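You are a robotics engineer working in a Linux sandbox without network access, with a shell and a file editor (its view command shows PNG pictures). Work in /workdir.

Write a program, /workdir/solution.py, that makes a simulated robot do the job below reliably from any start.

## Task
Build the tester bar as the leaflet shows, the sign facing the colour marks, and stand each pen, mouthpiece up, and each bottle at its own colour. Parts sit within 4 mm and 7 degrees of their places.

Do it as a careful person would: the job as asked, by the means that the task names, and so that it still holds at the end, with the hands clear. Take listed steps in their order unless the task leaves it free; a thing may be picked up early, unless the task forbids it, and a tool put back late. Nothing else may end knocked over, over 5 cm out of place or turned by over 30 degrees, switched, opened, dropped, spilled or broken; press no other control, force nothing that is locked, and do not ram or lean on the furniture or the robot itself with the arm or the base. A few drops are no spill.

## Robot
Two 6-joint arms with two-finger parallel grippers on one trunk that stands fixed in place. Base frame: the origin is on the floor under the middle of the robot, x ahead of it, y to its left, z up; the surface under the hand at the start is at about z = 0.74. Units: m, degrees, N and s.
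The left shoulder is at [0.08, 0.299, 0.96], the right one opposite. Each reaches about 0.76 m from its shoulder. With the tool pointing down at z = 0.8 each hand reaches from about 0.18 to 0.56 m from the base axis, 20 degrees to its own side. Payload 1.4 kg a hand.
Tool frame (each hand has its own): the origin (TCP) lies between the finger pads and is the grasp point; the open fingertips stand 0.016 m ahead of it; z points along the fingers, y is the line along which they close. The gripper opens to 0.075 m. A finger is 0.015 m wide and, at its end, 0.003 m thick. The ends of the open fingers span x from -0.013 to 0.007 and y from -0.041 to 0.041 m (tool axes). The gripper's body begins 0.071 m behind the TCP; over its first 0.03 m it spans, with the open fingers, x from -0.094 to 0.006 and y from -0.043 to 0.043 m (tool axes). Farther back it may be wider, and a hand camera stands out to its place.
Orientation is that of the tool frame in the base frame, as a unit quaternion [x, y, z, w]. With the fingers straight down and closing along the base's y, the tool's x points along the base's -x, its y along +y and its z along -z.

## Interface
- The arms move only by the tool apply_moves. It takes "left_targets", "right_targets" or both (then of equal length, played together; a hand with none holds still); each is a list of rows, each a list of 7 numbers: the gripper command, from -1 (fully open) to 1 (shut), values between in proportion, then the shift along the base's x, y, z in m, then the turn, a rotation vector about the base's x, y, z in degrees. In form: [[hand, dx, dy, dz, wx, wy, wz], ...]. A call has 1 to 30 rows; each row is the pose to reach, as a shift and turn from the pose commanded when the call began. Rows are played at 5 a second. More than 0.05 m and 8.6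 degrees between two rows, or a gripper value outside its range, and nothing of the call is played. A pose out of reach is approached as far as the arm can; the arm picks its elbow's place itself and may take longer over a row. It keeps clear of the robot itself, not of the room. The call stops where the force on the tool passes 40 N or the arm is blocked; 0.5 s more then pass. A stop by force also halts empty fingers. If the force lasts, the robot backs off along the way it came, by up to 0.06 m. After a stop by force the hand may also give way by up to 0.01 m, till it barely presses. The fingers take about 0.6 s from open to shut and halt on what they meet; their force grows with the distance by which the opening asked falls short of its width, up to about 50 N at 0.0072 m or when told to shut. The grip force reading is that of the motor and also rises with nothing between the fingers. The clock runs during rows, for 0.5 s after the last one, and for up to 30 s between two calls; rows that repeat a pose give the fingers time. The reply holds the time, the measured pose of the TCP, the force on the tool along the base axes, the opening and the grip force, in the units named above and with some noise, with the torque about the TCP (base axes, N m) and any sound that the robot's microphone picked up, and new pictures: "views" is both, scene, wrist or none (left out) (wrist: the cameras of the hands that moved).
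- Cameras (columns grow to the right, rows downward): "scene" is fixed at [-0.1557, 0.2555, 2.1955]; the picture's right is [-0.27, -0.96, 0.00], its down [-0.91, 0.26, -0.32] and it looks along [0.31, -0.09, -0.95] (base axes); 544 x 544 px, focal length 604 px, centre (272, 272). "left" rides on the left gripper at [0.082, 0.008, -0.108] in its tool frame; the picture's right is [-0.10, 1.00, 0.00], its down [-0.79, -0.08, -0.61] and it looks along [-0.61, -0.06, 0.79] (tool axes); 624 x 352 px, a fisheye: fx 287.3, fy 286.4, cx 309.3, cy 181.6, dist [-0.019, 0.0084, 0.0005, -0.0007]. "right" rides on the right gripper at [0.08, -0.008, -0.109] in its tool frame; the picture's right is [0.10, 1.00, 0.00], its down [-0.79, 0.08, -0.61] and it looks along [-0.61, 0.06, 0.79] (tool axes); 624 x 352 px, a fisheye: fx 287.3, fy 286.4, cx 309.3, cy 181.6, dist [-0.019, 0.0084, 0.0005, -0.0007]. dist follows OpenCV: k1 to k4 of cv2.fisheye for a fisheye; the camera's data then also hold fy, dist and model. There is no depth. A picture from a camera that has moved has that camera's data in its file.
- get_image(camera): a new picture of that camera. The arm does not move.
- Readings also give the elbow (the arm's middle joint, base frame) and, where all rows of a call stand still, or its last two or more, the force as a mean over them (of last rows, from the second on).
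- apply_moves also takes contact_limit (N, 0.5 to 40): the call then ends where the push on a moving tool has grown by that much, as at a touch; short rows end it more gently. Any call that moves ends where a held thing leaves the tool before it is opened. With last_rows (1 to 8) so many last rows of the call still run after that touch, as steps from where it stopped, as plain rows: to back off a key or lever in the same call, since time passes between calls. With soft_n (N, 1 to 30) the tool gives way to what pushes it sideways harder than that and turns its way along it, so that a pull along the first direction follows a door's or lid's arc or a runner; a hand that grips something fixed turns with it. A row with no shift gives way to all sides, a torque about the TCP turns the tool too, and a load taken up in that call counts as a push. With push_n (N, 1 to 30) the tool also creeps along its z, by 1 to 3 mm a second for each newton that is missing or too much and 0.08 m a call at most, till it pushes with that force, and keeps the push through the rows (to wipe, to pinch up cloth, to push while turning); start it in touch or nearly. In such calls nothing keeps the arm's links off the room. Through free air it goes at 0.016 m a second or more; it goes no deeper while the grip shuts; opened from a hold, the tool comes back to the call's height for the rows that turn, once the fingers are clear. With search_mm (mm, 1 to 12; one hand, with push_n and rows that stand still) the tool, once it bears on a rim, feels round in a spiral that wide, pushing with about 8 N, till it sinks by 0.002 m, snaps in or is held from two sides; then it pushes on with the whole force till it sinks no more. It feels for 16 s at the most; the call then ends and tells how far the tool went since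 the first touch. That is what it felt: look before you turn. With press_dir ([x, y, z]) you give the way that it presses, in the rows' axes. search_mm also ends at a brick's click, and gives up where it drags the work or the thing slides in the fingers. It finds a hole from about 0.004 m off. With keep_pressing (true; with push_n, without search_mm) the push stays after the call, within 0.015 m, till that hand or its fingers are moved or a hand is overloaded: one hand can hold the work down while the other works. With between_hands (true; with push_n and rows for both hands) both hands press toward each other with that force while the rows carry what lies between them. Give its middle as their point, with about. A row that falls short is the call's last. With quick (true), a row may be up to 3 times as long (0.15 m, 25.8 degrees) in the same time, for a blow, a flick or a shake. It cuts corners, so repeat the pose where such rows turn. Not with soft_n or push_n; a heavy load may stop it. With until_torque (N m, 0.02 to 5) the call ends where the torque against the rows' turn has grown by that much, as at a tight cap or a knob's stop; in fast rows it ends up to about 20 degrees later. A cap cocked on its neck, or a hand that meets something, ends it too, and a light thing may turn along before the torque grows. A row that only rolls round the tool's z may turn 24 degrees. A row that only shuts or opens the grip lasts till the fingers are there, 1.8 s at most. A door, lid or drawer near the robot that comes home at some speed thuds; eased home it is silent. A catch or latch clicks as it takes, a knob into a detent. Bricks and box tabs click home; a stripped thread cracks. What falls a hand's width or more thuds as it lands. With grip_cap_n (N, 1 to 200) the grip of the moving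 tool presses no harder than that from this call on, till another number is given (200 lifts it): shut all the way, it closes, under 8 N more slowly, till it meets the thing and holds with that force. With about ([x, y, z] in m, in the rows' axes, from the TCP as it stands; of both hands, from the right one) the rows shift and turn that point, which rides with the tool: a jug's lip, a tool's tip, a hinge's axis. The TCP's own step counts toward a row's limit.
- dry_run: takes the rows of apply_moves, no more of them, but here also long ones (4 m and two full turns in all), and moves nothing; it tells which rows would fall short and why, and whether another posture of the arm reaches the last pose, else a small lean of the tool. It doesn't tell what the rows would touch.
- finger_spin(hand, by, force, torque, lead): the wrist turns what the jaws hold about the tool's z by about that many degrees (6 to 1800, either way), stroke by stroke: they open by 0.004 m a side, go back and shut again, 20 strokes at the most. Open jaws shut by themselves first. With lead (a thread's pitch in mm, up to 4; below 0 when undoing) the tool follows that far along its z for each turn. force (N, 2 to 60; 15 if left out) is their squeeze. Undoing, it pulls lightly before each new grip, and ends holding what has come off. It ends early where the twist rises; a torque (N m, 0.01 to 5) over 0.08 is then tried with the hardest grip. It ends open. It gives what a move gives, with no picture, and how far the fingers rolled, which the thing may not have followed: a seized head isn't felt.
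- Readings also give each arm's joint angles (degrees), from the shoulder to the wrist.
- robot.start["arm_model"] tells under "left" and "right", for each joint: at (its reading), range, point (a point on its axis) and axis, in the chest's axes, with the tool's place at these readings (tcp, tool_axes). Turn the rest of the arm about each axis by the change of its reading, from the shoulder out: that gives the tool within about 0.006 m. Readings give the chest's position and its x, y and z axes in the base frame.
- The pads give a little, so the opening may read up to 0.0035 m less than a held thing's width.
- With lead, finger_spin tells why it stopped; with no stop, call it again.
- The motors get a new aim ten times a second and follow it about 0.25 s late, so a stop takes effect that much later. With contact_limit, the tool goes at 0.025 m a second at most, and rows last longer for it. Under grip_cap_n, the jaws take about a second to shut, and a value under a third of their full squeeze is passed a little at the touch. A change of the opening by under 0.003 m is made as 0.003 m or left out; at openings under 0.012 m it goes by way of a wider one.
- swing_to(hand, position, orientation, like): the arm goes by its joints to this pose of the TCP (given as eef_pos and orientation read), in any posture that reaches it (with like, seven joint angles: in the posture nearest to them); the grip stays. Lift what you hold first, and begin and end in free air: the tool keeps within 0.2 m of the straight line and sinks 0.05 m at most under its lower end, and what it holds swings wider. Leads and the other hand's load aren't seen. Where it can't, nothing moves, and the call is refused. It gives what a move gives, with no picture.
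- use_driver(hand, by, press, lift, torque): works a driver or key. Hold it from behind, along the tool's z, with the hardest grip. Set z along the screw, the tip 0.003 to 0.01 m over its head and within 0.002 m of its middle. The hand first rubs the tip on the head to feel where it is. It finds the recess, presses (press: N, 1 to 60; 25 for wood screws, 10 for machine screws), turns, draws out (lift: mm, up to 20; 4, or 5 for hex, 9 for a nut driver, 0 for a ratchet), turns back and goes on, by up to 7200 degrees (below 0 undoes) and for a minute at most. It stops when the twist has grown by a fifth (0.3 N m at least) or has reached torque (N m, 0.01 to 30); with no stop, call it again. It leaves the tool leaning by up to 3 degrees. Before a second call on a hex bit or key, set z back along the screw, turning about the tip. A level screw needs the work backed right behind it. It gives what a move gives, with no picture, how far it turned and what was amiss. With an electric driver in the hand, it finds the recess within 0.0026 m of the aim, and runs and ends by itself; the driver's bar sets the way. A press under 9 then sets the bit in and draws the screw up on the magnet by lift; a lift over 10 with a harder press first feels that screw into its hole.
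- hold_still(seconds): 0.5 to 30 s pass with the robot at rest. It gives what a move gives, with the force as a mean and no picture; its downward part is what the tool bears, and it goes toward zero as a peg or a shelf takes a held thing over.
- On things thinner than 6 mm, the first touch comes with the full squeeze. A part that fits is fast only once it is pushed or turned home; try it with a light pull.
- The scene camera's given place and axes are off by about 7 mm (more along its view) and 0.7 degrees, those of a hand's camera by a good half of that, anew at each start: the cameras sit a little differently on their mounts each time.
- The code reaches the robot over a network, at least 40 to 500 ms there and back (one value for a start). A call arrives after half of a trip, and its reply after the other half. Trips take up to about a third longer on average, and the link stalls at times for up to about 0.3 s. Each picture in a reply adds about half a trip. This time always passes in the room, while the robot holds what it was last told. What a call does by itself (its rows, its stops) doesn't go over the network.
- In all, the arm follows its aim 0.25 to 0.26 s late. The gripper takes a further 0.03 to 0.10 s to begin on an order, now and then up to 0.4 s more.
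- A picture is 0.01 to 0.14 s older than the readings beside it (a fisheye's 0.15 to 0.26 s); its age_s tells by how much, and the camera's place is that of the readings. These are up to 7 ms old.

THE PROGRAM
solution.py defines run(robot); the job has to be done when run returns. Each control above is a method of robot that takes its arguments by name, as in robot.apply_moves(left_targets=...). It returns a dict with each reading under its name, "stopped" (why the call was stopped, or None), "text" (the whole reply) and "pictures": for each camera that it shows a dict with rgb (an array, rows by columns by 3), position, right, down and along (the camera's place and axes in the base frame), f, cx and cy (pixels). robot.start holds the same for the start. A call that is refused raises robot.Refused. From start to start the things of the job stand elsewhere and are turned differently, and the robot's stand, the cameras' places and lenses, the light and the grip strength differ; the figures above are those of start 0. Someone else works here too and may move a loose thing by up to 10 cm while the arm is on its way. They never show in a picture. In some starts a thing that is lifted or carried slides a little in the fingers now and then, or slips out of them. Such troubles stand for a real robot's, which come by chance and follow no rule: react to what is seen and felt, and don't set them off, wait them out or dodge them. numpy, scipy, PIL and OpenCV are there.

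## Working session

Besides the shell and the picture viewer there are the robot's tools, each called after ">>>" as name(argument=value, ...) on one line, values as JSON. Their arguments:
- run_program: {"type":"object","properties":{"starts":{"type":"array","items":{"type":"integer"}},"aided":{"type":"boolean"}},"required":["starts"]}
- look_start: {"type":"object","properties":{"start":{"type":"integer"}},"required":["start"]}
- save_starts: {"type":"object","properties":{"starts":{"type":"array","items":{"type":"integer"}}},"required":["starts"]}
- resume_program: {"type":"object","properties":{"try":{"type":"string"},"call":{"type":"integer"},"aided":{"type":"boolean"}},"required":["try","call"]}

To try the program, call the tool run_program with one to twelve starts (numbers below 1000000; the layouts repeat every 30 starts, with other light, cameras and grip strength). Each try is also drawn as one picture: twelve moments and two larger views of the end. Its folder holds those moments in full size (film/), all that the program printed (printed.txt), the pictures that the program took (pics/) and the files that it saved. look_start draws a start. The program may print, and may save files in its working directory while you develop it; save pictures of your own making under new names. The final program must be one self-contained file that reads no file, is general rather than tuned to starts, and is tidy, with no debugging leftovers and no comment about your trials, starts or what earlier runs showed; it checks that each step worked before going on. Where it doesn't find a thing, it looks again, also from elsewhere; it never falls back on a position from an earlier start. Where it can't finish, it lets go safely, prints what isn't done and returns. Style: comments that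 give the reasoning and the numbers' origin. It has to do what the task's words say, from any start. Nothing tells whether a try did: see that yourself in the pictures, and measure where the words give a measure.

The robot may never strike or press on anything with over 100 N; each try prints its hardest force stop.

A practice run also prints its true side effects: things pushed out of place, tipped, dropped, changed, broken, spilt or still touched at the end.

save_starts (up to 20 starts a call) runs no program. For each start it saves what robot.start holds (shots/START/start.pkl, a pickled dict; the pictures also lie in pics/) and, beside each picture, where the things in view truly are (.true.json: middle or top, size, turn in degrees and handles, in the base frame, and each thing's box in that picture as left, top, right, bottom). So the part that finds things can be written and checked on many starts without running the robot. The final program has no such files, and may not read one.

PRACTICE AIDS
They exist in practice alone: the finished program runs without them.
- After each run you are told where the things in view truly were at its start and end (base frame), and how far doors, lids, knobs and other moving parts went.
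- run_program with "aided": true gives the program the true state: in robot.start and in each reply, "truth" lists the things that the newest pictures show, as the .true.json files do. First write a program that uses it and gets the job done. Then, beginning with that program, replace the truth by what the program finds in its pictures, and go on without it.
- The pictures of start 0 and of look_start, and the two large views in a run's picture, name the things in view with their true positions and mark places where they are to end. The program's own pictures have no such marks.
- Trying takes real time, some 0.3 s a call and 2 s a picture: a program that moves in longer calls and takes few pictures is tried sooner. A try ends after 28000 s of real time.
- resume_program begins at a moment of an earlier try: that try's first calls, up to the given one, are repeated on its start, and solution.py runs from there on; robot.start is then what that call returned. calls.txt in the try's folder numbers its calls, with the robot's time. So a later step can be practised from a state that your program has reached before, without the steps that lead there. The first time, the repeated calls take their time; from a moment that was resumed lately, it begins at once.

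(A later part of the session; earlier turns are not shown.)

```bash
cd /workdir; cat src/45_rig.py
```

```text
# ---------------------------------------------------------------- the robot as a whole

BODY = [box((-400, 160), span(0, 470), (600, 895), DARK), box((-400, 60), span(0, 90), (600, 1800), DARK)]  # plate, mast
ROOMY = 25 * MM  # clearance on the way: twice what the arm strays from its line
SURE = 0.72  # with so many of its edges shown, a thing is not sought elsewhere


class Rig:
    """Both arms, their cameras and what they have seen."""

    def __init__(self, robot):
        self.robot, self.bench = robot, Bench()
        self.arms = [Arm(self, side) for side in SIDES]
        self.hands = [body for arm in self.arms for body in self.bench.family(arm.palm)]
        table = self.bench.table
        self.overhead = Node("camera", table, inverse(table.world) @ camera_pose(robot.start["pictures"]["scene"]))

    def call(self, name, **arguments):
        try:
            reply = getattr(self.robot, name)(**arguments)
        except self.robot.Refused as refusal:
            raise Trouble(f"the robot refused a move: {refusal}") from refusal
        for arm in self.arms:
            arm.read(reply)
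        return reply

    def other(self, arm):
        return self.arms[1 - self.arms.index(arm)]

    # ------------------------------------------------------------ room to move

    def obstacles(self, ignore=()):
        """The things on the table, each as its middle, its radius, its inverse pose and its hull."""
        return [(body.middle, body.radius, inverse(body.world), body.hull)
                for body in self.bench.bodies() if self.bench.table in body.lineage() and body not in ignore]

    def clearance(self, arm, q, opening, obstacles, load=None, floor=TABLE_Z):
        """Distance, up to 60 mm, of an arm in a posture from the obstacles, the robot's body and the table.

        The hand may come 15 mm nearer to its own upper arm, as that distance is known better."""
        points, radii = arm.spheres(q, opening, load)
        least = min([0.06, (points[:, 2] - radii).min() - floor,
                     (cdist(points[:ELBOW], points[WRIST:]) - radii[:ELBOW, None] - radii[WRIST:]).min() + 15 * MM]
                    + [(solid.distance(points[2:]) - radii[2:]).min() - 8 * MM for solid in BODY])
        for centre, radius, view, hull in obstacles:
            near = np.sum((points - centre) ** 2, 1) < (radius + least + radii) ** 2
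            if near.any():
                least = min(least, (hull.distance(apply(view, points[near])) - radii[near]).min())
        return least

    def gap(self, arm, q, other_q):
        """Distance between one arm in a posture and the other arm in its own, less what the robot itself keeps."""
        (a, ra), (b, rb) = (one.spheres(posture, one.grip, one.load) for one, posture in ((arm, q), (self.other(arm), other_q)))
        some_a, some_b = ((r > 0) | (np.arange(len(r)) % 8 == 0) for r in (ra, rb))
        return (cdist(a[some_a], b[some_b]) - ra[some_a, None] - rb[some_b]).min() - 32 * MM

    def route(self, arm, goal):
        """The first of ever higher ways to a posture that is roomy, else the roomiest: (clearance, postures)."""
        def raised(q, height, radius):
            T = forward(arm.side, q)
            out = np.r_[T[:2, 3] - shoulder(arm.side)[:2], 0]
            T[:3, 3] += [0, 0, max(height - T[2, 3], 0)] - out * max(1 - radius / np.linalg.norm(out), 0)
            return np.clip(arm.solve(T), JOINT_MIN + 4, JOINT_MAX - 4)

        def room(q):
            return np.array([self.clearance(arm, q, arm.grip, obstacles, arm.load), self.gap(arm, q, other)])

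        start, obstacles, other = arm.joints.angles, self.obstacles(), self.other(arm).joints.angles
        ends, ways = [(forward(arm.side, q)[:3, 3], room(q)) for q in (start, goal)], []
        for lift in (None, (0.88, 0.6), (0.93, 0.55), (0.98, 0.5), (0.98, 0.4), (1.03, 0.42), (1.08, 0.35), (1.05, 0.27)):
            way = [start, goal] if lift is None else [start, raised(start, *lift), raised(goal, *lift), goal]
            spare = 1.0
            for a, b in zip(way, way[1:]):
                for q in np.linspace(a, b, int(np.abs((b - a) * [1, 1, 1, 0.6, 0.6, 0.3]).sum() / 3.5) + 2)[1:]:
                    # Near its ends a way cannot have much more room than the ends have.
                    here = forward(arm.side, q)[:3, 3]
                    need = np.min([0.8 * end - 2 * MM + 0.15 * np.linalg.norm(here - at) for at, end in ends], 0)
                    spare = min(spare, *room(q) - np.minimum(need, ROOMY))
            ways.append((spare, way[1:]))
            if spare >= 0:
                break
        return max(ways, key=lambda way: way[0])

    def travel(self, arm, goal):
        """Go to a posture on a clear way; the other arm makes room if it has to."""
        spare, way = self.route(arm, goal)
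        other = self.other(arm)
        if spare < 0 or self.gap(arm, goal, other.joints.angles) < 2 * ROOMY:
            self.park(other)
            spare, way = self.route(arm, goal)
        if spare < -0.5 * ROOMY:
            raise Trouble(f"the {arm.side} arm finds no clear way")
        arm.follow(way)

    def park(self, arm, outward=15):
        """Draw an arm in, above all things, and turn it outward."""
        yaw = SIDES[arm.side] * outward
        goal = arm.solve(hand(apply(flat(*shoulder(arm.side)[:2], yaw), (0.24, 0, 1.02)), yaw, 10))
        if np.abs(goal - arm.joints.angles).max() > 5:
            arm.follow(self.route(arm, goal)[1])

    def in_sight(self, eye, target, middles, radii):
        """Whether the line from a camera to a point passes some spheres by, but for its last 4 cm."""
        line = target - eye
        along = np.clip((middles - eye) @ unit(line), 0, np.linalg.norm(line) - 0.04)
        return (np.linalg.norm(middles - eye - np.outer(along, unit(line)), axis=1) - radii).min() > 6 * MM

    def viewpoints(self, arm, target, distance, toward, busy=()):
        """Postures from which the hand's camera sees a point, best first.

        Best is at that distance, along one of those headings and 45 degrees down. The other arm may be in any
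        busy posture. The lens is so wide that the hand may point past the target, which often makes room."""
        ranges = np.array([(-100, 100), (15, 65), (-60, 60), (-42, 42), (13, 25), (0.9, 2.4)])
        yaw, down, roll, skew, gaze, far = self.bench.random.uniform(*ranges.T, (5000, 6)).T
        yaw += heading(arm.side, target)
        sight = Rotation.from_euler("ZYX", np.c_[yaw, down, roll], degrees=True)
        poses = np.tile(np.eye(4), (len(yaw), 1, 1))
        # The line of sight leans from the tool's z toward the fingers by gaze, so that it passes beyond their tips.
        poses[:, :3, :3] = (sight * Rotation.from_euler("ZY", np.c_[skew, gaze - 90], degrees=True)).as_matrix() @ DOWN[:3, :3]
        eyes = target - sight.apply((distance, 0, 0)) * far[:, None]
        poses[:, :3, 3] = eyes - poses[:, :3, :3] @ arm.camera.local[:3, 3]
        postures, aside = arm.solve(poses), np.abs(wrap(yaw[:, None] - np.ravel(toward))).min(1)
        costs = strain(postures) + 2.5 * far + (aside / 35) ** 2 + ((down - 45) / 25) ** 2 + (skew / 35) ** 2 + ((gaze - 22) / 12) ** 2
        obstacles, other = self.obstacles(), self.other(arm)
        things = [body for body in self.bench.bodies() if self.bench.table in body.lineage()]
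        screens = [other.spheres(posture, other.width) for posture in busy[1:3]]
        order = np.argsort(costs)[:np.isfinite(costs).sum()]
        for q, eye in zip(postures[order], eyes[order]):
            if (all(self.in_sight(eye, target, *screen) for screen in screens)
                    and self.clearance(arm, q, arm.grip, obstacles, arm.load) > 1.5 * ROOMY
                    and all(self.gap(arm, q, posture) > ROOMY for posture in busy)
                    and cast(things, eye, unit(target - eye)[None])[0][0] > np.linalg.norm(target - eye) - 0.025
                    and self.in_sight(eye, target, *[a[:WRIST] for a in arm.spheres(q, 0)])):
                yield q

    def face(self, arm, target, distance, toward):
        """Bring a hand's camera to one of the best viewpoints. Returns whether that worked."""
        for q in itertools.islice(self.viewpoints(arm, target, distance, toward), 4):
            with contextlib.suppress(Trouble):
                self.travel(arm, q)
                return True
        return False

    # ------------------------------------------------------------ seeing

    def picture(self, arm=None):
        """A new picture of a hand's camera or, with no arm, of the scene camera."""
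        name = arm.side if arm else "scene"
        picture = Picture(self.robot.get_image(camera=name)["pictures"][name], arm.camera if arm else self.overhead)
        if arm and not arm.calibrated and not arm.held:
            self.calibrate(arm, picture)
        return picture

    def locate(self, picture, root, slack=None, frame=None, gain=0.04):
        """Fit a thing, with all that hangs on it, to a picture. Returns the share of its edges that it shows.

        It is tried where it is believed to be, and moved within some slack if that gains enough edges."""
        bench = self.bench
        family = bench.family(root)
        best = bench.fit(picture, family)
        if best[0][None] < 0.94 - gain:
            tight = bench.covariance.copy()
            if slack is not None:
                bench.loosen(root, slack, frame)
            step = bench.align(picture, root, self.hands)
            moved = best if step is None else bench.fit(picture, family, step)
            if gain > 0.05: DEBUG('   jump?', label(root), round(best[0][None], 2), round(moved[0][None], 2), ((moved[1] - best[1])[root.slots] / spread(1, 1)).round().astype(int))
            best = moved if moved[0][None] > best[0][None] + gain else best
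            bench.covariance = tight
        if best[0][None] >= SHOWN:
            bench.accept(*best[1:])
        self.shares = best[0]
        return best[0][None]

    def calibrate(self, arm, picture):
        """Tell how a camera sits from the fingers in its picture, if both can be made out there.

        A fit can lock on to one finger alone, so it is begun from all over the camera's range of error."""
        bench, fits = self.bench, []
        for offset in itertools.product((-4, 0, 4), (-4, 0, 4), (-10, -5, 0, 5, 10)):
            step = np.zeros(len(bench.covariance))
            step[arm.camera.slots[:3]] = np.array(offset) * MM
            fits.append(bench.fit(picture, list(arm.fingers.values()), step))
        shares, *best = max(fits, key=lambda fit: fit[0][None])
        arm.calibrated = all(shares[finger] >= 0.65 for finger in arm.fingers.values())
        DEBUG("calibrate", arm.side, [round(shares[finger], 2) for finger in arm.fingers.values()], (best[0][arm.camera.slots] / spread(1, 1)).round(1))
        if arm.calibrated:
            bench.accept(*best)

    def in_view(self, picture, root):
        """Whether a picture should show enough of a thing's edges to place it by."""
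        return len(Edges(picture, self.bench.bodies(), self.bench.family(root)).owner) >= 30

    def edge_on(self, picture, part):
        """Whether a picture shows a plate within 20 degrees of edge-on, which tells little of where it is."""
        size = np.ptp(part.corners, axis=0)
        toward = unit(apply(inverse(part.world), picture.camera.world[:3, 3]) - part.centre)
        return size.min() < 8 * MM and abs(toward[size.argmin()]) < 0.35

    def find(self, picture, root):
        """Place a thing that stands on the table, even if someone has moved it. Returns whether that worked."""
        bench = self.bench
        bench.loosen(root, *on_table(root, 0.5, 0.2))
        for part in bench.family(root)[1:]:  # parts rattle in their holes
            bench.loosen(part, spread((0.2, 0.2, 0.05), (0.2, 0.2, 0.05)))
        before = bench.snapshot()
        share = self.locate(picture, root, *on_table(root, 8, 4))
        best, shares = bench.snapshot(), self.shares

        def weigh(places):
            nonlocal best, share, shares
            for world in places:
                bench.recall(before)
                bench.stand(root, world, 5, 2.5)
                if self.locate(picture, root) > max(share + 0.08, SHOWN):
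                    DEBUG("   moved?", label(root), round(share, 2), round(self.shares[None], 2), apart(world, root.parent.world @ best[0][root]))
                    best, share, shares = bench.snapshot(), self.shares[None], self.shares
            bench.recall(best)

        if share < SURE:
            yaws = [0] if root.name == "bottle" and not root.fallen else np.arange(-48, 49, 12)
            found = bench.search(picture, root, root.middle[:2], (0.115, 0.115), yaws, 2)
            weigh([world for score, world in found if score > MATCH])
        if share < 0.88 and root.name in PITCHES:  # a row of holes or pens also fits fairly well when it is one place off
            weigh([root.world @ shift(x=k * PITCHES[root.name] * MM) for k in (-1, 1)])
        self.shares = shares
        return share >= SHOWN

    def look_at(self, root, arm, picture=None, aside=0):
        """Place a thing with a hand's camera: from where it is and, failing that, from elsewhere."""
        if picture and self.find(picture, root):
            return picture
        family = self.bench.family(root)
        target = np.mean([body.middle for body in family], 0)
        for turn_ in (0, 40, -40):
            if self.face(arm, target, 0.27, heading(arm.side, target) + aside + turn_):
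                picture = self.picture(arm)
                if self.find(picture, root):
                    return picture
        self.bench.lose(root)
        raise Trouble(f"the {label(root)} is not where it was")
```

```bash
cd /workdir; cat src/50_plan.py
```

```text
# ---------------------------------------------------------------- ways to handle each kind of part

# Heights from the base's top, as the cameras see them. Parts come to rest on its rims 1 mm above that.
SLOT_FLOOR, PEN_FLOOR, BOTTLE_FLOOR, RIM = -13.5, -5.0, -9.5, 1.0
SHELF_LEVEL, FORK = SLOT_FLOOR + PANEL_BODY, PANEL_TOP - PANEL_BODY


class Kind:
    """How a kind of part is gripped and brought to its seat. Lengths are given in mm.

    Gates are the heights over the seat at which the part has to enter something; ends are its
    points that do so; sides are the headings, in the seat's frame, along which it is best watched."""

    def __init__(self, width, opening, grasps, gates, sides, lift=None, ends=((0, 0, 0),), spins=(0,), seat_spins=(0,), tips=(0,)):
        self.width, self.opening, self.sides = width * MM, opening * MM, np.array(sides)
        self.gates, self.ends = np.array(gates) * MM, np.array(ends) * MM
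        self.grasps = [hand(np.array(point) * MM, yaw, pitch) @ shift(z=0 if lift else -FINGERTIP) for _, point, yaw, pitch in grasps]
        self.picks, self.puts = list(itertools.product(spins, tips)), seat_spins
        self.pick_costs = np.array([[grasp[0] + tip / 6 for _, tip in self.picks] for grasp in grasps])
        self.put_costs = np.array([(min(abs(spin), 180 - spin) / 20) ** 2 for spin in self.puts])
        self.pick_poses = np.array([[self.pick_way(grasp, *pick, lift) for pick in self.picks] for grasp in self.grasps])
        self.homes = np.array([[[turn("z", spin) @ grasp @ shift(z=-back) for back in (0, 0, 0, 0.05)]
                                for spin in self.puts] for grasp in self.grasps])

    @staticmethod
    def pick_way(grasp, spin, tip, lift):
        """Tool poses in the part's frame: standing off, at the part, holding it, having drawn it out.

        A sign beyond the upright hand's reach is tipped toward the robot, about its block's front edge."""
        edge = shift(0, -25 * MM, -6 * MM)
        tipped = edge @ turn("x", tip) @ inverse(edge)
        entry = pose((tipped @ grasp)[:3, :3], grasp[:3, 3])
        drawn = tipped @ shift(z=lift * MM) @ grasp if lift else entry @ shift(z=-0.04)
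        return turn("z", spin) @ np.array([entry @ shift(z=-0.055), entry, tipped @ grasp, drawn])

    def put_poses(self, seat, grasp=slice(None)):
        """Tool poses for each spin at a seat: hovering, at the first gate, home, withdrawn."""
        return np.array([shift(z=height) for height in (self.gates[0] + 0.025, self.gates[0], 0, 0)]) @ seat @ self.homes[grasp]


LONG = [(-SLOT_X, 0, 0), (SLOT_X, 0, 0)]
ROUND = dict(sides=(120, 150, 60, 30), seat_spins=(0, -10, 10, -22, 22))
SEATS = {"side panel": dict(gates=[RIM - SLOT_FLOOR], sides=(0, 180), ends=[(0, -30, 0), (0, 30, 0)]),
         "shelf": dict(gates=[TAB_TOP - PANEL_BODY], sides=(90, -90), ends=LONG, seat_spins=(0, 180)),
         "sign": dict(gates=[FORK + NOTCH, FORK, NOTCH], sides=(90, -90), ends=LONG),
         "pen": dict(gates=[SHELF_LEVEL + 6 - PEN_FLOOR, RIM - PEN_FLOOR], **ROUND),
         "bottle": dict(gates=[RIM - BOTTLE_FLOOR], **ROUND)}

# A grasp is its cost, the TCP in the part's frame, and the hand's heading and pitch there. The heights
# keep the fingertips clear of the base (panel), the table (shelf), the shelf (pen) and the bottle's shoulder.
# A bottle is taken by its cap, as the fingers' wide roots then pass over the pen behind it. Pitched
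# farther along the shelf or the sign, the gripper's body or the camera would come down on it.
KINDS = {
    "side panel": Kind(6, 26, [((pitch / 45) ** 2, (0, -4, 46), yaw, pitch) for yaw in (90, -90) for pitch in (0, 15, 30, 45)],
                       lift=35, **SEATS["side panel"]),
    "shelf": Kind(42, 62, [((pitch / 35) ** 2, (0, 0, 6.5), 0, pitch) for pitch in (0, 15, 30, -12, -24)],
                  lift=30, spins=(0, 180), **SEATS["shelf"]),
    "sign": Kind(4, 26, [((pitch / 35) ** 2, (0, 0, 78), yaw, pitch) for yaw in (0, 180) for pitch in (-22, -11, 0, 15, 30, 38)],
                 lift=30, tips=range(0, 31, 3), **SEATS["sign"]),
    "pen": Kind(14, 32, [(((pitch - 30) / 22) ** 2, (0, 0, 95), 90, pitch) for pitch in range(25, 66, 5)],
                lift=45, spins=range(0, 360, 12), **SEATS["pen"]),
    "bottle": Kind(14.6, 30, [(((pitch - 40) / 20) ** 2, (0, 0, 60.5), 90, pitch) for pitch in (32, 40, 48, -20)],
                   lift=30, spins=range(0, 360, 12), **SEATS["bottle"]),
}

# A fallen part is taken with the fingertips, whose place is given here, just over the table. The hand leans toward
# the part's foot by the 33 degrees that its body allows, so that it is short of level once the part is upright.
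# Square grasps serve to turn a part that lies the wrong way.
SLANTS = [(0, 1, 57), (0.5, 1, 65), (1, 1, 75), (3, 1, 90), (3, -1, -90)]
FALLEN_KINDS = {
    "side panel": Kind(60, 75, [(cost, (0, 0, 40), yaw + 90 * side, pitch) for cost, side, pitch in SLANTS[1:] for yaw in (90, -90)],
                       **SEATS["side panel"]),
    "shelf": Kind(42, 62, [(0, (0, 0, 1), 0, 0)], spins=(0, 180), **SEATS["shelf"]),
    "pen": Kind(14, 32, [(cost, (0, 3.5, 88), 90 * side, pitch) for cost, side, pitch in SLANTS], **SEATS["pen"]),
    "bottle": Kind(14.6, 30, [(cost, (0, 5, 51), 90 * side, pitch) for cost, side, pitch in SLANTS], **SEATS["bottle"]),
}


def kind_of(part):
    return (FALLEN_KINDS if part.fallen else KINDS)[part.name]


Plan = collections.namedtuple("Plan", "cost arm grasp pick put")
NO_PLAN = Plan(np.inf, None, 0, 0, 0)

# The base is too wide for the fingers. They go 5 mm into two bottle holes, or into one and before the front edge.
# Each grip is the opening before and the width after shutting, the tool's pose, and a cost.
BASE_GRIPS = [(np.array(widths) * MM, hand(np.array([x, y, -5]) * MM, yaw + flip, pitch) @ shift(z=-FINGERTIP), cost + (pitch - 15) ** 2 / 900)
              for xs, y, yaw, widths, cost in (((-40, 0, 40), BOTTLE_ROW, 90, (75, 60), 0),
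                                               ((-80, -40, 0, 40, 80), -52, 0, (36, 18), 0.5))
              for x in xs for flip in (0, 180) for pitch in (0, 18, 36)]


class Planner(Rig):
    """Chooses the arm and the grasp for each part, and where the base is to lie for all of them."""

    def __init__(self, robot):
        super().__init__(robot)
        self.shunned = collections.Counter()  # extra cost of the grasps that went wrong

    def seat(self, part):
        """The part's place in the base's frame, as the leaflet shows it."""
        if part.name == "side panel":
            place = (SLOT_X * (2 * self.bench.panels.index(part) - 1), SLOT_Y, SLOT_FLOOR)
        elif part.name == "shelf":
            place = (0, SLOT_Y + TAB_Y, SHELF_LEVEL)
        elif part.name == "sign":
            place = (0, SLOT_Y + FORK_Y, SHELF_LEVEL - NOTCH)
        else:
            row = (PEN_ROW, PEN_FLOOR) if part.name == "pen" else (BOTTLE_ROW, BOTTLE_FLOOR)
            place = (PITCH * (list(COLOURS).index(part.colour) - 2), *row)
        return shift(*np.array(place) * MM)

    def penalty(self, arm, postures, opening, obstacles):
        """Cost of passing near things; some grasps are meant to come within 4 mm of the table."""
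        least = min(self.clearance(arm, q, opening, obstacles, floor=TABLE_Z - 0.01) for q in postures)
        return np.inf if least < 2.5 * MM else max(0, 1 - least / (14 * MM)) ** 2 * 5

    def picks(self, part):
        """Postures and costs of taking a part, by arm, grasp and pick. A part in hand keeps its grasp."""
        kind = kind_of(part)
        postures = np.array([arm.solve(part.world @ kind.pick_poses) for arm in self.arms])
        costs = strain(postures).max(-1) + kind.pick_costs
        for k, arm in enumerate(self.arms):
            costs[k] += np.array([self.shunned[part, arm, grasp] for grasp in range(len(kind.grasps))])[:, None]
            if arm.held is part:
                costs[:], costs[k, arm.plan.grasp, 0] = np.inf, 0
                break
            if arm.held:
                costs[k] = np.inf
        return postures, costs

    def choose(self, part, seat=None):
        """The cheapest way to take a part and, given a seat, to bring it there. Room is only checked for the favourites."""
        kind = kind_of(part)
        obstacles = self.obstacles([part] + [part.parent] * (part.parent is not self.bench.base))
        pick_postures, pick_costs = self.picks(part)
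        put_postures = np.array([arm.solve(kind.put_poses(part.world if seat is None else seat)) for arm in self.arms])
        put_costs = strain(put_postures).max(-1) + kind.put_costs
        postures, costs, checked = (pick_postures, put_postures), (pick_costs, put_costs), set()
        if any(arm.held is part for arm in self.arms):
            checked.update((0, *index) for index in np.ndindex(pick_costs.shape))
        if seat is None:
            put_costs[:] = 0
            checked.update((1, *index) for index in np.ndindex(put_costs.shape))
        while True:
            total = pick_costs.min(-1) + put_costs.min(-1)
            k, grasp = np.unravel_index(total.argmin(), total.shape)
            if total[k, grasp] == np.inf:
                return NO_PLAN
            best = [(stage, k, grasp, costs[stage][k, grasp].argmin()) for stage in (0, 1)]
            if checked.issuperset(best):
                return Plan(total[k, grasp], self.arms[k], grasp, best[0][3], best[1][3])
            stage, *index = next(option for option in best if option not in checked)
            costs[stage][tuple(index)] += self.penalty(self.arms[k], postures[stage][tuple(index)], kind.opening, obstacles)
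            checked.add((stage, *index))

    def rehearse(self, parts, base_pose, skip=()):
        """Cost of bringing these parts to the base if it lay there, and some bottles stood elsewhere."""
        base = self.bench.base
        kept = [(node, (node.parent, node.local, node.lost)) for node in [base, *parts, *skip]]
        base.local, total = inverse(base.parent.world) @ base_pose, 0.0
        for bottle in skip:
            bottle.lost = True
        for part in parts:
            if part not in skip and not part.lost and total < np.inf:
                total += self.choose(part, base_pose @ self.seat(part)).cost
                part.parent, part.local = base, self.seat(part)
        for node, state in kept:
            node.parent, node.local, node.lost = state
        return total

    def outline(self, root):
        """Points round a thing's shadow on the table."""
        corners = np.vstack([apply(body.world, body.corners)[:, :2] for body in self.bench.family(root)])
        corners = corners[ConvexHull(corners).vertices]
        return np.vstack([np.linspace(a, b, int(np.linalg.norm(b - a) / 0.01) + 1, endpoint=False)
                          for a, b in zip(corners, np.roll(corners, -1, 0))])

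    @staticmethod
    def base_gaps(poses, points):
        """Distances of points on the table from the base's outline, for each of its poses."""
        local = (points - poses[:, None, :2, 3]) @ poses[:, :2, :2]
        beyond = np.abs(local) - (0.13, 0.06)
        return np.linalg.norm(np.maximum(beyond, 0), axis=-1) + np.minimum(beyond.max(-1), 0)

    def plan_slide(self, parts):
        """The poses through which to slide the base to a good place, and the bottles that are in its way."""
        bench, now = self.bench, self.bench.base.world
        axes = [c + 0.015 * np.arange(min((low - c) // 0.015, 0), max((high - c) // 0.015, 0) + 1)
                for c, low, high in zip(now[:2, 3], (0.27, -0.08), (0.54, 0.36))] + [yaw_of(now) + np.arange(0, 360, 7.5)]
        poses = np.array([flat(*place, now[2, 3]) for place in itertools.product(*axes)])
        start = np.abs(poses - now).sum((1, 2)).argmin()
        standing = [root for root in bench.standing() if root is not bench.base]
        bottles = [root for root in standing if root.name == "bottle" and not root.fallen]
        points = np.vstack([self.outline(root) for root in standing if root not in bottles])
        # A bottle that only the steep grasp can take has to be stood elsewhere first, wherever the base goes.
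        awkward = [bottle for bottle in bottles if self.choose(bottle).cost > 9]
        bottles = [bottle for bottle in bottles if bottle not in awkward]
        gap = np.concatenate([self.base_gaps(some, points).min(1) for some in np.array_split(poses, 60)])
        bottle_gaps = self.base_gaps(poses, np.reshape([bottle.world[:2, 3] for bottle in bottles], (-1, 2))) - BOTTLE_RADIUS * MM
        # The dragged base strays by about a centimetre. Its middle has to stay well on the table.
        free = (gap > min(6 * MM, gap[start] - MM)) & (bench.over_table(poses[:, :2, 3]) > min(0.05, bench.over_table(now[:2, 3]) - MM))
        toll = 1 + 12 * np.maximum(1 - gap / 0.02, 0) ** 2 + 2 * (bottle_gaps < 0.02).sum(1)
        grid = np.arange(len(poses)).reshape([len(axis) for axis in axes])
        links = []
        for step in itertools.product((-1, 0, 1), repeat=3):
            inner = tuple(slice(max(k, 0), n + min(k, 0)) for k, n in zip(step[:2], grid.shape))
            a, b = grid[inner].ravel(), np.roll(grid, step, (0, 1, 2))[inner].ravel()
            links.append(np.c_[a, b, np.linalg.norm(step) * (toll[a] + toll[b]) / 2][free[a] & free[b] & (a != b)])
        a, b, length = np.vstack(links).T
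        lengths, before = dijkstra(coo_matrix((length, (a.astype(int), b.astype(int))), (len(poses),) * 2),
                                   indices=start, return_predecessors=True)
        # Where it is to stay, all of its holes have to be over the table, and the marks toward the robot.
        holes = poses @ np.array([[x, y, 0, 1] for x in (-0.11, 0.11) for y in (-0.03, 0.04)]).T
        goals = np.flatnonzero((lengths < np.inf) & (poses[:, 0, 1] > 0) & (poses[:, 0, 3] < 0.5)
                               & (bench.over_table(holes[:, :2].transpose(0, 2, 1)).min(1) > 0))
        costs = 0.06 * lengths[goals] + 1.5 * (bottle_gaps[goals] < 0.035).sum(1) + 3 * np.maximum(1 - gap[goals] / 0.03, 0)
        for part in [part for part in parts if part not in awkward and not part.lost]:
            kind, seats = kind_of(part), poses[goals] @ self.seat(part)
            cheapest = np.full(len(goals), np.inf)
            for arm, picks in zip(self.arms, self.picks(part)[1].min(-1)):
                for grasp in np.flatnonzero(picks < picks.min() + 2):
                    q = arm.solve(kind.put_poses(seats[:, None, None], grasp)[:, :, ::2])
                    cheapest = np.minimum(cheapest, picks[grasp] + (strain(q).max(-1) + kind.put_costs).min(1))
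            goals, costs = goals[cheapest < np.inf], (costs + cheapest)[cheapest < np.inf]
        # So far only reach was weighed; the best of these places are rehearsed with all that stands around.
        tried, options = [], []
        for goal in goals[np.argsort(costs)]:
            if len(options) == 3 or len(tried) == 40:
                break
            if any(np.all(np.less(apart(poses[goal], other), (0.025, 10))) for other in tried):
                continue
            tried.append(poses[goal])
            way = [goal]
            while way[0] != start:
                way.insert(0, before[way[0]])
            blocking = awkward + [bottle for bottle, gaps in zip(bottles, bottle_gaps[way].T)
                                  if len(way) > 1 and (gaps.min() < min(0.016, gaps[0] - MM) or gaps[-1] < 0.025)]
            cost = self.rehearse(parts, poses[goal], blocking) + 0.06 * lengths[goal] + 2.5 * len(blocking)
            if cost < np.inf:
                options.append((cost, poses[way], blocking))
        if not options:
            raise Trouble("there is no place for the base from which all parts can be reached")
        return min(options, key=lambda option: option[0])[1:]

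    def plan_stroke(self, way):
        """The grip that takes the base farthest along its way: the arm, the widths, the grip, the poses."""
        obstacles, options = self.obstacles([self.bench.base]), []
        for arm, (widths, grip, cost) in itertools.product([arm for arm in self.arms if not arm.held], BASE_GRIPS):
            q = arm.solve(np.r_[[way[0] @ shift(z=0.045) @ grip], way @ grip])
            good = np.cumprod((joint_room(q) > 6) & (np.abs(q[:, 4] - 90) < 40)).sum()
            if good > 2:
                options.append((good - 2 * cost - 2 * strain(q[:good]).mean(), good, arm, widths, grip, q))
        best = (-np.inf,)
        for merit, good, arm, widths, grip, q in sorted(options, key=lambda option: -option[0]):
            if merit > best[0]:
                # What stands on the base rides along, so it only counts at the first pose.
                clear = next((k for k in range(good) if self.clearance(
                    arm, q[k], widths[0], obstacles if k < 2 else self.obstacles(self.bench.family(self.bench.base))) < 6 * MM), good)
                if clear > 2 and merit - good + clear > best[0]:
                    best = (merit - good + clear, arm, widths, grip, way[:clear - 1])
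        if len(best) == 1:
            raise Trouble("no hand can get a hold of the base")
        return best[1:]
```

```bash
cd /workdir; sed -n 1,290p src/60_job.py
```

```text
# ---------------------------------------------------------------- the job

GRIPPED = spread((1, 0.4, 1), (0.4, 0.7, 0.4))  # in the tool's frame: the pads fix all but their own plane
SLIDING = spread((5, 0.3, 5), (0.5, 7, 0.5))
ASTRAY = spread((4, 4, 6), (4, 4, 2))  # of a part that has missed its seat
CLEAR_GAIN = 0.13  # a wrong pose can win some edges by chance, but hardly so large a share
WHOLE_TABLE = (0.47, 0.13), (0.32, 0.65)  # the middle and the reach of a search, wider than the hands reach
OVERVIEWS = [("right", 10), ("right", 45), ("left", 25), ("left", -20)]  # headings that together cover the table


class Seating:
    """Lowers a held part to a place in a thing's frame, through the gates on the way.

    The joints stick and jump by about a millimetre, and the chamfers catch 1.4 mm. So at each gate the
    part is aimed by picture and touched down, and lifted and aimed again if it does not enter."""

    def __init__(self, job, arm, root, place):
        self.job, self.arm, self.root, self.place = job, arm, root, place
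        self.part, self.kind, self.watcher = arm.held, kind_of(arm.held), None

    @property
    def ends(self):
        """The points that have to enter, in the tool's frame."""
        return apply(self.part.local, self.kind.ends)

    def sway(self, height):
        """How far the parts that guide this one at a height have moved sideways from their own seats."""
        bench, seat = self.job.bench, self.job.seat
        if self.part in (bench.shelf, bench.sign):
            guides = [(panel, (0, 0, PANEL_BODY * MM)) for panel in bench.panels]
        elif self.part in bench.pens and height > 0.03:
            guides = [(bench.shelf, (self.place[0, 3], 0, 0))]
        else:
            return np.zeros(3)
        shifts = [apply(guide.world, point) - apply(bench.base.world @ seat(guide), point) for guide, point in guides]
        return np.clip(np.mean(shifts, 0), -2 * MM, 2 * MM) * (1, 1, 0)

    def goal(self, height=0.0):
        return shift(*self.sway(height) + (0, 0, height)) @ self.root.world @ self.place

    def tool(self, height):
        return self.goal(height) @ inverse(self.part.local)

    def misses(self, height=0.0):
        return apply(self.part.world, self.kind.ends) - apply(self.goal(height), self.kind.ends)

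    def through(self, gate):
        return self.misses(gate)[:, 2].max() < -2.8 * MM  # deeper than a chamfer

    def observe(self, watched=True):
        """Place the thing that is to take the part, and then the part in the fingers, anew."""
        job, arm, root = self.job, self.arm, self.root
        pictures = [job.picture(eye) for eye in (watched and self.watcher, arm) if eye]
        DEBUG(job.note(self, pictures), end='')
        if root is not job.bench.table and not any([job.find(picture, root) for picture in pictures]):
            job.bench.lose(root)
            raise Trouble(f"the {root.name} is not where it was")
        DEBUG('' if root is job.bench.table else f" base {job.shares[None]:.2f}", end='')
        job.bench.loosen(self.part, 0.2 * GRIPPED, arm.tool)
        for slack in (SLIDING, 2.5 * SLIDING):
            shares = [job.locate(picture, self.part, None if job.edge_on(picture, self.part) else slack, arm.tool, CLEAR_GAIN)
                      for picture in pictures]
            DEBUG('', np.round(shares, 2), end='')
            if shares[0] >= SHOWN:
                break
        DEBUG('', job.report(self.part))
        if max(shares) < SHOWN:
            raise Trouble(f"the {label(self.part)} cannot be made out in the fingers")

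    def enter(self, gate):
        """Bring the part through one gate."""
        arm = self.arm
        for attempt in range(12):
            # From the third try on the aim spirals outward, in case the pictures mislead by a little.
            aside = 0.3 * MM * max(attempt - 1, 0) * np.array([np.cos(2.4 * attempt), np.sin(2.4 * attempt), 0])
            for look in range(3):
                arm.settle(shift(*aside) @ self.tool(gate + 3.5 * MM), self.ends, MM)
                self.observe(look == 0)
                if np.linalg.norm((self.misses(gate) - aside)[:, :2], axis=1).max() < 1.2 * MM:
                    break
            if np.linalg.norm(self.misses(gate), axis=1).max() > 0.014:
                raise Trouble(f"the {label(self.part)} or the {self.root.name} has moved")
            arm.creep(self.ends, apply(self.goal(gate - 4 * MM), self.kind.ends) + aside)
            DEBUG("  creep", round(gate / MM), (self.misses(gate) / MM).round(1).tolist())
            if not self.through(gate) and np.linalg.norm(self.misses(gate)[:, :2], axis=1).max() < 4 * MM:
                # 2 N work a part off a chamfer, and are too little to push the base away.
                arm.press(shift(z=-3 * MM - self.misses(gate)[:, 2].mean()) @ arm.tool, self.ends.mean(0), 2, 1)
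                DEBUG("  press", round(gate / MM), (self.misses(gate) / MM).round(1).tolist())
            if self.through(gate):
                return
            arm.relax()
            arm.line(shift(z=4 * MM) @ arm.tool)
        raise Trouble(f"the {label(self.part)} does not go in")

    def lower(self, gates):
        """Bring the part home, and make sure of it, as only then it stays standing when the fingers open."""
        for gate in gates:
            if not self.through(gate):
                self.enter(gate)
        if not len(gates):
            self.arm.settle(self.tool(3 * MM), self.ends)
        for force in (1, 2.5, 4):
            if self.misses()[:, 2].max() > 1.2 * MM:
                self.arm.press(self.tool(-0.5 * MM), self.ends.mean(0), force)
                DEBUG("  push", (self.misses() / MM).round(1).tolist())
        self.arm.relax()
        if len(gates):
            self.observe()
            if self.misses()[:, 2].max() > 3.5 * MM:
                raise Trouble(f"the {label(self.part)} does not go home")


class Job(Planner):
    """The steps of the job, each checked by a picture."""

    def __init__(self, robot):
        super().__init__(robot)
        bench = self.bench
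        self.parts = [*bench.panels, bench.shelf, bench.sign, *bench.pens, *bench.bottles]  # in the leaflet's order
        self.done, self.inspected = set(), False
        self.arranged = None  # where the base lay when all parts were found to be in reach
        self.source = None  # what the part that was taken last stood on, and where
        self.tints = {}

    # ------------------------------------------------------------ finding everything

    def survey(self):
        """Find the things from above, and confirm them with the hands' cameras."""
        bench = self.bench
        for arm in self.arms:
            self.calibrate(arm, Picture(self.robot.start["pictures"][arm.side], arm.camera))
            self.park(arm, 88)
        scene = self.picture()
        doubtful = bench.sweep(scene, *WHOLE_TABLE)
        bench.measure_table(scene)
        for side, yaw in OVERVIEWS:
            if doubtful:
                picture, seen = self.overview(side, yaw, doubtful)
                doubtful = [root for root in doubtful if root not in seen]
                if side == "right":  # the two cameras' casts differ
                    self.note_tints(picture, [part for part in bench.pens + bench.bottles if self.root_of(part) in seen])
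                DEBUG("unseen", [label(root) for root in doubtful])
        self.confirm(doubtful)

    def read_colours(self):
        """Name the pens and the bottles; the right camera looks closer at those that it has hardly seen."""
        for group in (self.bench.pens, self.bench.bottles):
            for part in group:
                for aside in (0, 35, -35):
                    if self.tints.get(part, [0])[0] < 40:
                        self.note_tints(self.look_at(self.root_of(part), self.arms[1], aside=aside), [part])
                if not self.tints[part][0]:
                    raise Trouble(f"a {part.name}'s colour cannot be seen")
        for group in (self.bench.pens, self.bench.bottles):
            for part, name in zip(group, name_colours(np.array([self.tints[part][1] for part in group]))):
                part.paint(name)
            DEBUG([(part.colour, round(self.tints[part][0])) for part in group])

    def overview(self, side, yaw, roots):
        """Look over the table along a heading. Returns the picture and those of the things that it confirms."""
        arm = self.arms[list(SIDES).index(side)]
        self.travel(arm, arm.solve(hand(apply(flat(*shoulder(side)[:2], yaw), (0.23, 0, 1.04)), yaw, 5)))
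        picture = self.picture(arm)
        return picture, [root for root in roots if self.in_view(picture, root) and self.find(picture, root)
                         and self.shares[None] >= SURE]

    def confirm(self, roots):
        """Look at some things from near by. Those that are not there count as lost."""
        for root in roots:
            arm = min(self.arms, key=lambda arm: np.linalg.norm(root.world[:3, 3] - shoulder(arm.side)) + bool(arm.held))
            with contextlib.suppress(Trouble):
                self.look_at(root, arm)

    def hunt(self):
        """Search for the lost things: from above, then with the hands' cameras."""
        bench = self.bench
        for side, yaw in [("scene", 0), *OVERVIEWS, *[(side, yaw - 18) for side, yaw in OVERVIEWS]]:
            if not any(root.lost for root in bench.roots):
                break
            if side == "scene":
                for arm in self.arms:
                    self.park(arm, 88)
                picture, area = self.picture(), WHOLE_TABLE
                for root in bench.standing():  # the closer looks have since corrected the things, but not this camera
                    self.locate(picture, root)
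            else:
                picture, _ = self.overview(side, yaw, bench.standing()[1:])
                area = apply(flat(*shoulder(side)[:2], yaw), (0.36, 0, 0))[:2], (0.24, 0.24)
            self.confirm(bench.sweep(picture, *area))
        if any(root.lost for root in bench.roots):
            raise Trouble("not found: " + ", ".join(label(root) for root in bench.roots if root.lost))

    def note_tints(self, picture, parts):
        """Keep each part's tint from the picture that shows the most of it."""
        for part in parts:
            new = tint(picture, self.bench.bodies(), part, 0)
            self.tints[part] = max(self.tints.get(part, new), new, key=lambda entry: entry[0])

    def root_of(self, part):
        return part if part.parent is self.bench.table else part.parent

    def approach(self, arm, thing, poses):
        """Take the hand through poses in a thing's frame. It looks from each, as someone may move the thing."""
        root, planned = self.root_of(thing), thing.world
        self.travel(arm, arm.solve(planned @ poses[0]))
        for k, T in enumerate(poses):
            if k:
                arm.settle(thing.world @ T, tolerance=3 * MM)
            found = self.find(self.picture(arm), root)
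            DEBUG("approach", found, round(self.shares[None], 2), apart(planned, thing.world))
            if not found or np.any(np.greater(apart(planned, thing.world), (0.02, 10))):
                arm.line(shift(z=0.03) @ arm.tool @ inverse(T) @ poses[0])
                self.look_at(root, arm, self.picture(arm))
                raise Trouble(f"the {label(root)} has moved")

    # ------------------------------------------------------------ the base

    def arrange(self, parts):
        """Slide the base to where the hands can reach all its holes."""
        base = self.bench.base
        way, blocking = self.plan_slide(parts)
        DEBUG("slide", len(way), way[-1][:2, 3].round(3), round(yaw_of(way[-1])), len(blocking))
        for bottle in blocking:
            self.set_aside(bottle, way)
        if len(way) > 1:
            self.stroke(way)
        if np.all(np.less(apart(base.world, way[-1]), (0.03, 12))) and self.rehearse(parts, base.world) < np.inf:
            self.arranged = base.world

    def stroke(self, way):
        """Drag the base along its way, as far as one grip takes it."""
        base = self.bench.base
        arm, (opening, width), grip, poses = self.plan_stroke(way)
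        arm.set_grip(opening)
        self.approach(arm, base, [shift(z=0.045) @ grip, shift(z=0.012) @ grip])
        held = None
        try:
            arm.settle(base.world @ grip, tolerance=MM)
            DEBUG("base depth", arm.tool[2, 3] - (base.world @ grip)[2, 3])
            if arm.tool[2, 3] - (base.world @ grip)[2, 3] > 3.5 * MM:
                raise Trouble("the fingers missed the base's holes")
            arm.set_grip(width - 8 * MM)  # gives the full squeeze, yet fingers that have missed reach no other hole
            DEBUG("base width", arm.width, width)
            if abs(arm.width - width) > 4 * MM:
                raise Trouble("the fingers missed the base's holes")
            held = inverse(base.world) @ arm.tool
            arm.follow(arm.solve(poses[1:] @ held), 0.35)
        finally:
            arm.relax()
            if held is not None:
                lies = arm.tool @ inverse(held)
                self.bench.stand(base, flat(*lies[:2, 3], yaw_of(lies), base.world[2, 3]), 5, 3)
            arm.set_grip(opening)
            arm.line(shift(z=0.06) @ arm.tool)
        self.look_at(base, arm, self.picture(arm))

    def free_spots(self, thing, way, near):
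        """Spots on the table for a thing, off the base's way: those with the most room first, and then the nearest."""
        spots = np.array(list(itertools.product(np.arange(0.28, 0.5, 0.02), np.arange(-0.45, 0.55, 0.02))))
        others = np.vstack([self.outline(root) for root in self.bench.standing() if root is not thing])
        room = np.minimum.reduce([cdist(spots, others).min(1), self.base_gaps(way, spots).min(0), self.bench.over_table(spots)])
        merit = np.minimum(room, 0.09) - 0.1 * np.linalg.norm(spots - near, axis=1)
        return [spots[k] for k in np.argsort(-merit)[:30] if room[k] > 0.04]

    def set_aside(self, part, way):
        """Put a bottle, or a fallen part with its foot toward the arm, on a free spot that is easy to reach."""
        table, seat = self.bench.table, self.bench.base.world @ self.seat(part)
        side = "left" if part.name in ("side panel", "shelf") or seat[1, 3] > 0.2 else "right"
        rests = FALLEN[part.name] if part.fallen else [np.eye(4)]
        for spot, rest in itertools.product(self.free_spots(part, way, (0.36, 0.2 * SIDES[side])), rests):
            yaw = heading(side, spot) - (np.arctan2(rest[1, 2], rest[0, 2]) / DEG if tilt_of(rest) > 45 else 90)
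            place = flat(*spot, yaw, table.world[2, 3]) @ shift(*-apply(rest, part.centre)[:2]) @ rest
            plan = self.choose(part, place)
            if plan.arm and not (part.fallen and plan.put):
                if not plan.arm.held:
                    self.fetch(part, plan)
                self.put(plan.arm, table, inverse(table.world) @ place, [])
                return self.look_at(part, plan.arm, self.picture(plan.arm))
        raise Trouble(f"there is no free spot for the {label(part)}")

    # ------------------------------------------------------------ taking a part

    def fetch(self, part, plan):
        bench, arm, kind = self.bench, plan.arm, kind_of(part)
        standoff, entry, held, lifted = kind.pick_poses[plan.grasp, plan.pick]
        _, tip = kind.picks[plan.pick]
        arm.grip = kind.opening
        self.approach(arm, part, [standoff, entry @ shift(z=-0.03)])
```

```bash
cd /workdir; sed -n 291,530p src/60_job.py
```

```text
        stood = part.world
        arm.settle(stood @ entry, tolerance=2 * MM)
        if tip:  # the far finger draws the sign's top along
            arm.grip = 0.016
            with contextlib.suppress(Trouble):  # the robot stops if the sign, cocked between the fingers, comes free
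                arm.line(stood @ held, 0.2)
            arm.settle(stood @ held, tolerance=4 * MM)
        arm.grip = 0
        arm.send([arm.aim], rest=3)
        DEBUG("width", arm.width)
        if abs(arm.width + 0.8 * MM - kind.width) > 2.2 * MM:
            arm.set_grip(kind.opening)
            arm.line(stood @ standoff)
            if part.parent is not bench.table:
                self.check(part)
            raise Trouble(f"the fingers missed the {label(part)}")
        # The pads centre the part and turn it into their plane; within that plane it stays as it stood.
        off = inverse(arm.tool) @ stood @ held
        local = shift(off[0, 3], 0, off[2, 3]) @ turn("y", rotation_vector(off)[1] / DEG) @ inverse(kind.grasps[plan.grasp])
        arm.held, arm.plan, self.source = part, plan, (part.parent, part.local)
        bench.hang(part, arm.joints, arm.tool @ local, np.zeros(6))
        bench.loosen(part, SLIDING if tip else GRIPPED, arm.tool)
        arm.line(shift(*(stood @ (lifted - held))[:3, 3]) @ arm.tool, 0.3)
        self.lift_clear(arm)

    def lift_clear(self, arm):
        """Raise a held part straight out of the tester bar, if it is in it or close over it."""
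        base, part = self.bench.base, arm.held
        foot = apply(inverse(base.world), part.world[:3, 3])
        if np.all(np.abs(foot[:2]) < (0.135, 0.065)):
            rise = self.seat(part)[2, 3] + kind_of(part).gates[0] + 0.025 - foot[2]
            if rise > 3 * MM:
                arm.line(shift(z=rise) @ arm.tool, 0.3)

    # ------------------------------------------------------------ putting it in its place

    def report(self, part):
        off = inverse(self.bench.base.world @ self.seat(part)) @ part.world
        return (off[:3, 3] / MM).round(1), (off[:2, 2] / DEG).round(1), round(yaw_of(off), 1), self.true_off(part)

    def post_watcher(self, arm, target, toward, busy):
        """Bring the other hand's camera to where it sees a point. Returns that arm, or None if it cannot."""
        watcher = self.other(arm)
        for q in itertools.islice(self.viewpoints(watcher, target, 0.22, toward, busy), 0, 0 if watcher.held else 6):
            spare, way = self.route(watcher, q)
            if spare > -0.2 * ROOMY:
                with contextlib.suppress(Trouble):
                    watcher.follow(way)
                    return watcher
        if min(self.gap(arm, q, watcher.joints.angles) for q in busy) < ROOMY:
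            self.park(watcher)
        return None

    def put(self, arm, root, place, gates):
        """Bring the held part to a place in a thing's frame and let it go there. Returns the arm that watched."""
        part, kind = arm.held, kind_of(arm.held)
        plan = self.choose(part, root.world @ place)
        if not plan.arm:
            raise Trouble(f"the {label(part)}'s place is out of reach")
        spin = turn("z", kind.puts[plan.put])
        seating = Seating(self, arm, root, place @ spin)
        planned = seating.goal()
        self.travel(arm, arm.solve(seating.tool(max(gates, default=0) + 0.025)))
        if len(gates):
            seating.watcher = self.post_watcher(arm, seating.goal(gates[0] + 0.01)[:3, 3], yaw_of(root.world) + kind.sides,
                                                arm.solve(kind.put_poses(planned, plan.grasp)[0]))
        seating.observe()
        if np.any(np.greater(apart(planned, seating.goal()), (0.02, 8))):
            raise Trouble(f"the {root.name} has moved")
        seating.lower(gates)
        # Once let go, a part settles most of the way into its place.
        height, arm.held = abs(seating.misses()[:, 2].mean()), None
        part.fallen &= root is self.bench.table
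        self.bench.hang(part, root, blend(root.world @ place, part.world @ inverse(spin), 0.3), spread((1, 1, max(height / MM, 1)), 1.5))
        arm.set_grip(kind.opening)
        arm.line(arm.tool @ shift(z=-0.05))
        return seating.watcher

    def mount(self, part):
        """Bring a part to its seat, and see that it sits there."""
        base = self.bench.base
        plan = self.choose(part, base.world @ self.seat(part))
        DEBUG("plan", label(part), plan.cost, plan.arm and plan.arm.side, plan[2:])
        if not plan.arm and part.fallen:
            self.set_aside(part, base.world[None])
            plan = self.choose(part, base.world @ self.seat(part))
        if not plan.arm:
            self.arranged = None
            raise Trouble(f"the {label(part)} is out of reach")
        self.shunned[part, plan.arm, plan.grasp] += 0.7  # another try then takes another grasp
        if not plan.arm.held:
            self.fetch(part, plan)
        watcher = self.put(plan.arm, base, self.seat(part), kind_of(part).gates)
        self.check(part, [eye for eye in (watcher, plan.arm) if eye])

    def sits(self, part):
        """Whether a part is in its seat, to within some three quarters of the 4 mm and 7 degrees allowed."""
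        off = inverse(self.bench.base.world @ self.seat(part)) @ part.world
        return np.abs(apply(off, part.centre) - part.centre).max() < 3.2 * MM and tilt_of(off) < 6

    def views(self, part, eyes):
        """Pictures of a part: from where some hands are, and then from each of its good sides."""
        yield from map(self.picture, eyes)
        target = apply(part.world, part.centre + (0, 0, 0.4 * np.ptp(part.corners[:, 2])))
        for side in kind_of(part).sides:
            toward = yaw_of(part.parent.world) + side
            arm = min(self.arms, key=lambda arm: abs(wrap(heading(arm.side, target) - toward)) / 200
                      + np.linalg.norm(target - shoulder(arm.side)) + bool(arm.held))
            if self.face(arm, target, 0.22, toward):
                yield self.picture(arm)

    def check(self, part, eyes=()):
        """Make sure that a part is on its stand or, if it is on the base, that it sits in its seat and so is done."""
        bench, seen = self.bench, 0
        self.done.discard(part)
        for picture in self.views(part, eyes):
            if self.find(picture, part.parent) and not self.edge_on(picture, part):
                share = self.locate(picture, part, ASTRAY, None, CLEAR_GAIN)
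                DEBUG("placed", round(share, 2), self.report(part))
                seen += share >= SHOWN
                if share >= SHOWN and part.parent is bench.base and self.sits(part):
                    return self.done.add(part)
                if seen == 2:
                    break
        if not seen:
            bench.lose(part)
        if not seen or part.parent is bench.base:
            raise Trouble(f"the {label(part)} does not sit in its place")

    # ------------------------------------------------------------ the whole

    def inspect(self):
        """Look the finished bar over, as later steps may have disturbed earlier ones."""
        base, shown = self.bench.base, collections.Counter()
        for arm, aside in zip(self.arms, (-25, 25)):
            self.look_at(base, arm, aside=wrap(yaw_of(base.world) + 90 + aside - heading(arm.side, base.world[:3, 3])))
            for part in self.parts:
                shown[part] = np.fmax(shown[part], self.shares[part])
            DEBUG("inspect", [round(self.shares[part], 2) for part in self.parts])
        for part in self.parts:
            if shown[part] < SHOWN or not self.sits(part):
                self.check(part)
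        self.inspected = True

    def step(self, parts):
        """Do the next thing that is needed for the first of these parts."""
        bench, base = self.bench, self.bench.base
        if any(root.lost for root in bench.roots):
            self.hunt()
        elif not bench.pens[0].colour:
            self.read_colours()
        elif not parts:
            self.inspect()
        elif self.arranged is None:
            for arm in self.arms:
                if arm.held:
                    self.park(arm)
            self.arrange(parts)
        elif np.any(np.greater(apart(self.arranged, base.world), (0.02, 8))) and self.rehearse(parts, base.world) == np.inf:
            self.arranged = base.world  # should sliding it back fail, the parts in reach can still be done
            self.arrange(parts)
        else:
            self.mount(parts[0])

    def recover(self):
        """After a trouble, see what the hands still hold, and take that clear of the base."""
        self.call("hold_still", seconds=0.5)
        for arm in self.arms:
            if arm.bereft:
                self.trace(arm)
            elif arm.held:
                self.lift_clear(arm)

    def trace(self, arm):
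        """Look for a part that has slipped out of the fingers close over its stand or its seat; else it is lost."""
        bench, part, arm.held = self.bench, arm.held, None
        print(f"the {label(part)} has slipped out of the fingers")
        over = [(root, root.world @ place) for root, place in (self.source, (bench.base, self.seat(part)))
                if root is not bench.table and np.linalg.norm((root.world @ place - part.world)[:2, 3]) < 0.03]
        if over:
            bench.hang(part, *over[-1], ASTRAY)
            part.fallen = False
        else:
            bench.lose(part)
        arm.line(arm.tool @ shift(z=-0.03))
        arm.set_grip(FULL_OPENING / 2)
        if over:
            self.check(part)

    def work(self):
        """Take steps until all is done and inspected, or until one part has used up its tries."""
        tries = collections.Counter()
        while not self.inspected:
            parts = [part for part in self.parts if part not in self.done]
            tries[len(parts)] += 1
            if tries[len(parts)] > 12:
                return
            try:
                self.step(parts)
            except Trouble as trouble:
                print(trouble)
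                with contextlib.suppress(Trouble):
                    self.recover()

    def set_down(self, arm):
        """Lower what a hand holds to a free spot of the table, and let it go there."""
        part = arm.held
        for spot in self.free_spots(part, self.bench.base.world[None], apply(flat(*shoulder(arm.side)[:2], 0), (0.3, 0, 0))[:2]):
            T = flat(*spot, heading(arm.side, spot) - yaw_of(arm.tool) + 180) @ pose(arm.tool[:3, :3])
            T[2, 3] = TABLE_Z + 2 * MM - apply(T, arm.load)[:, 2].min()
            if strain(arm.solve(T)) < np.inf and self.clearance(arm, arm.solve(shift(z=0.02) @ T), 0, self.obstacles(), arm.load) > 0.01:
                self.travel(arm, arm.solve(shift(z=0.06) @ T))
                arm.settle(T)
                arm.held = None
                self.bench.lose(part)
                arm.set_grip(FULL_OPENING)
                return arm.line(shift(z=0.1) @ arm.tool)

    def finish(self):
        """Leave the hands empty and clear, and tell what is not done."""
        for arm in self.arms:
            with contextlib.suppress(Trouble):
                if arm.held:
                    self.set_down(arm)
                self.park(arm)
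        undone = [label(part) for part in self.parts if part not in self.done]
        print("not done: " + ", ".join(undone) if undone else "all parts are in their places" if self.inspected
              else "all parts were put in their places, but the last look at them failed")


def run(robot):
    job = Job(robot)
    try:
        with contextlib.suppress(Trouble):  # what the first look misses is hunted for later
            job.survey()
        job.work()
    finally:
        job.finish()
```

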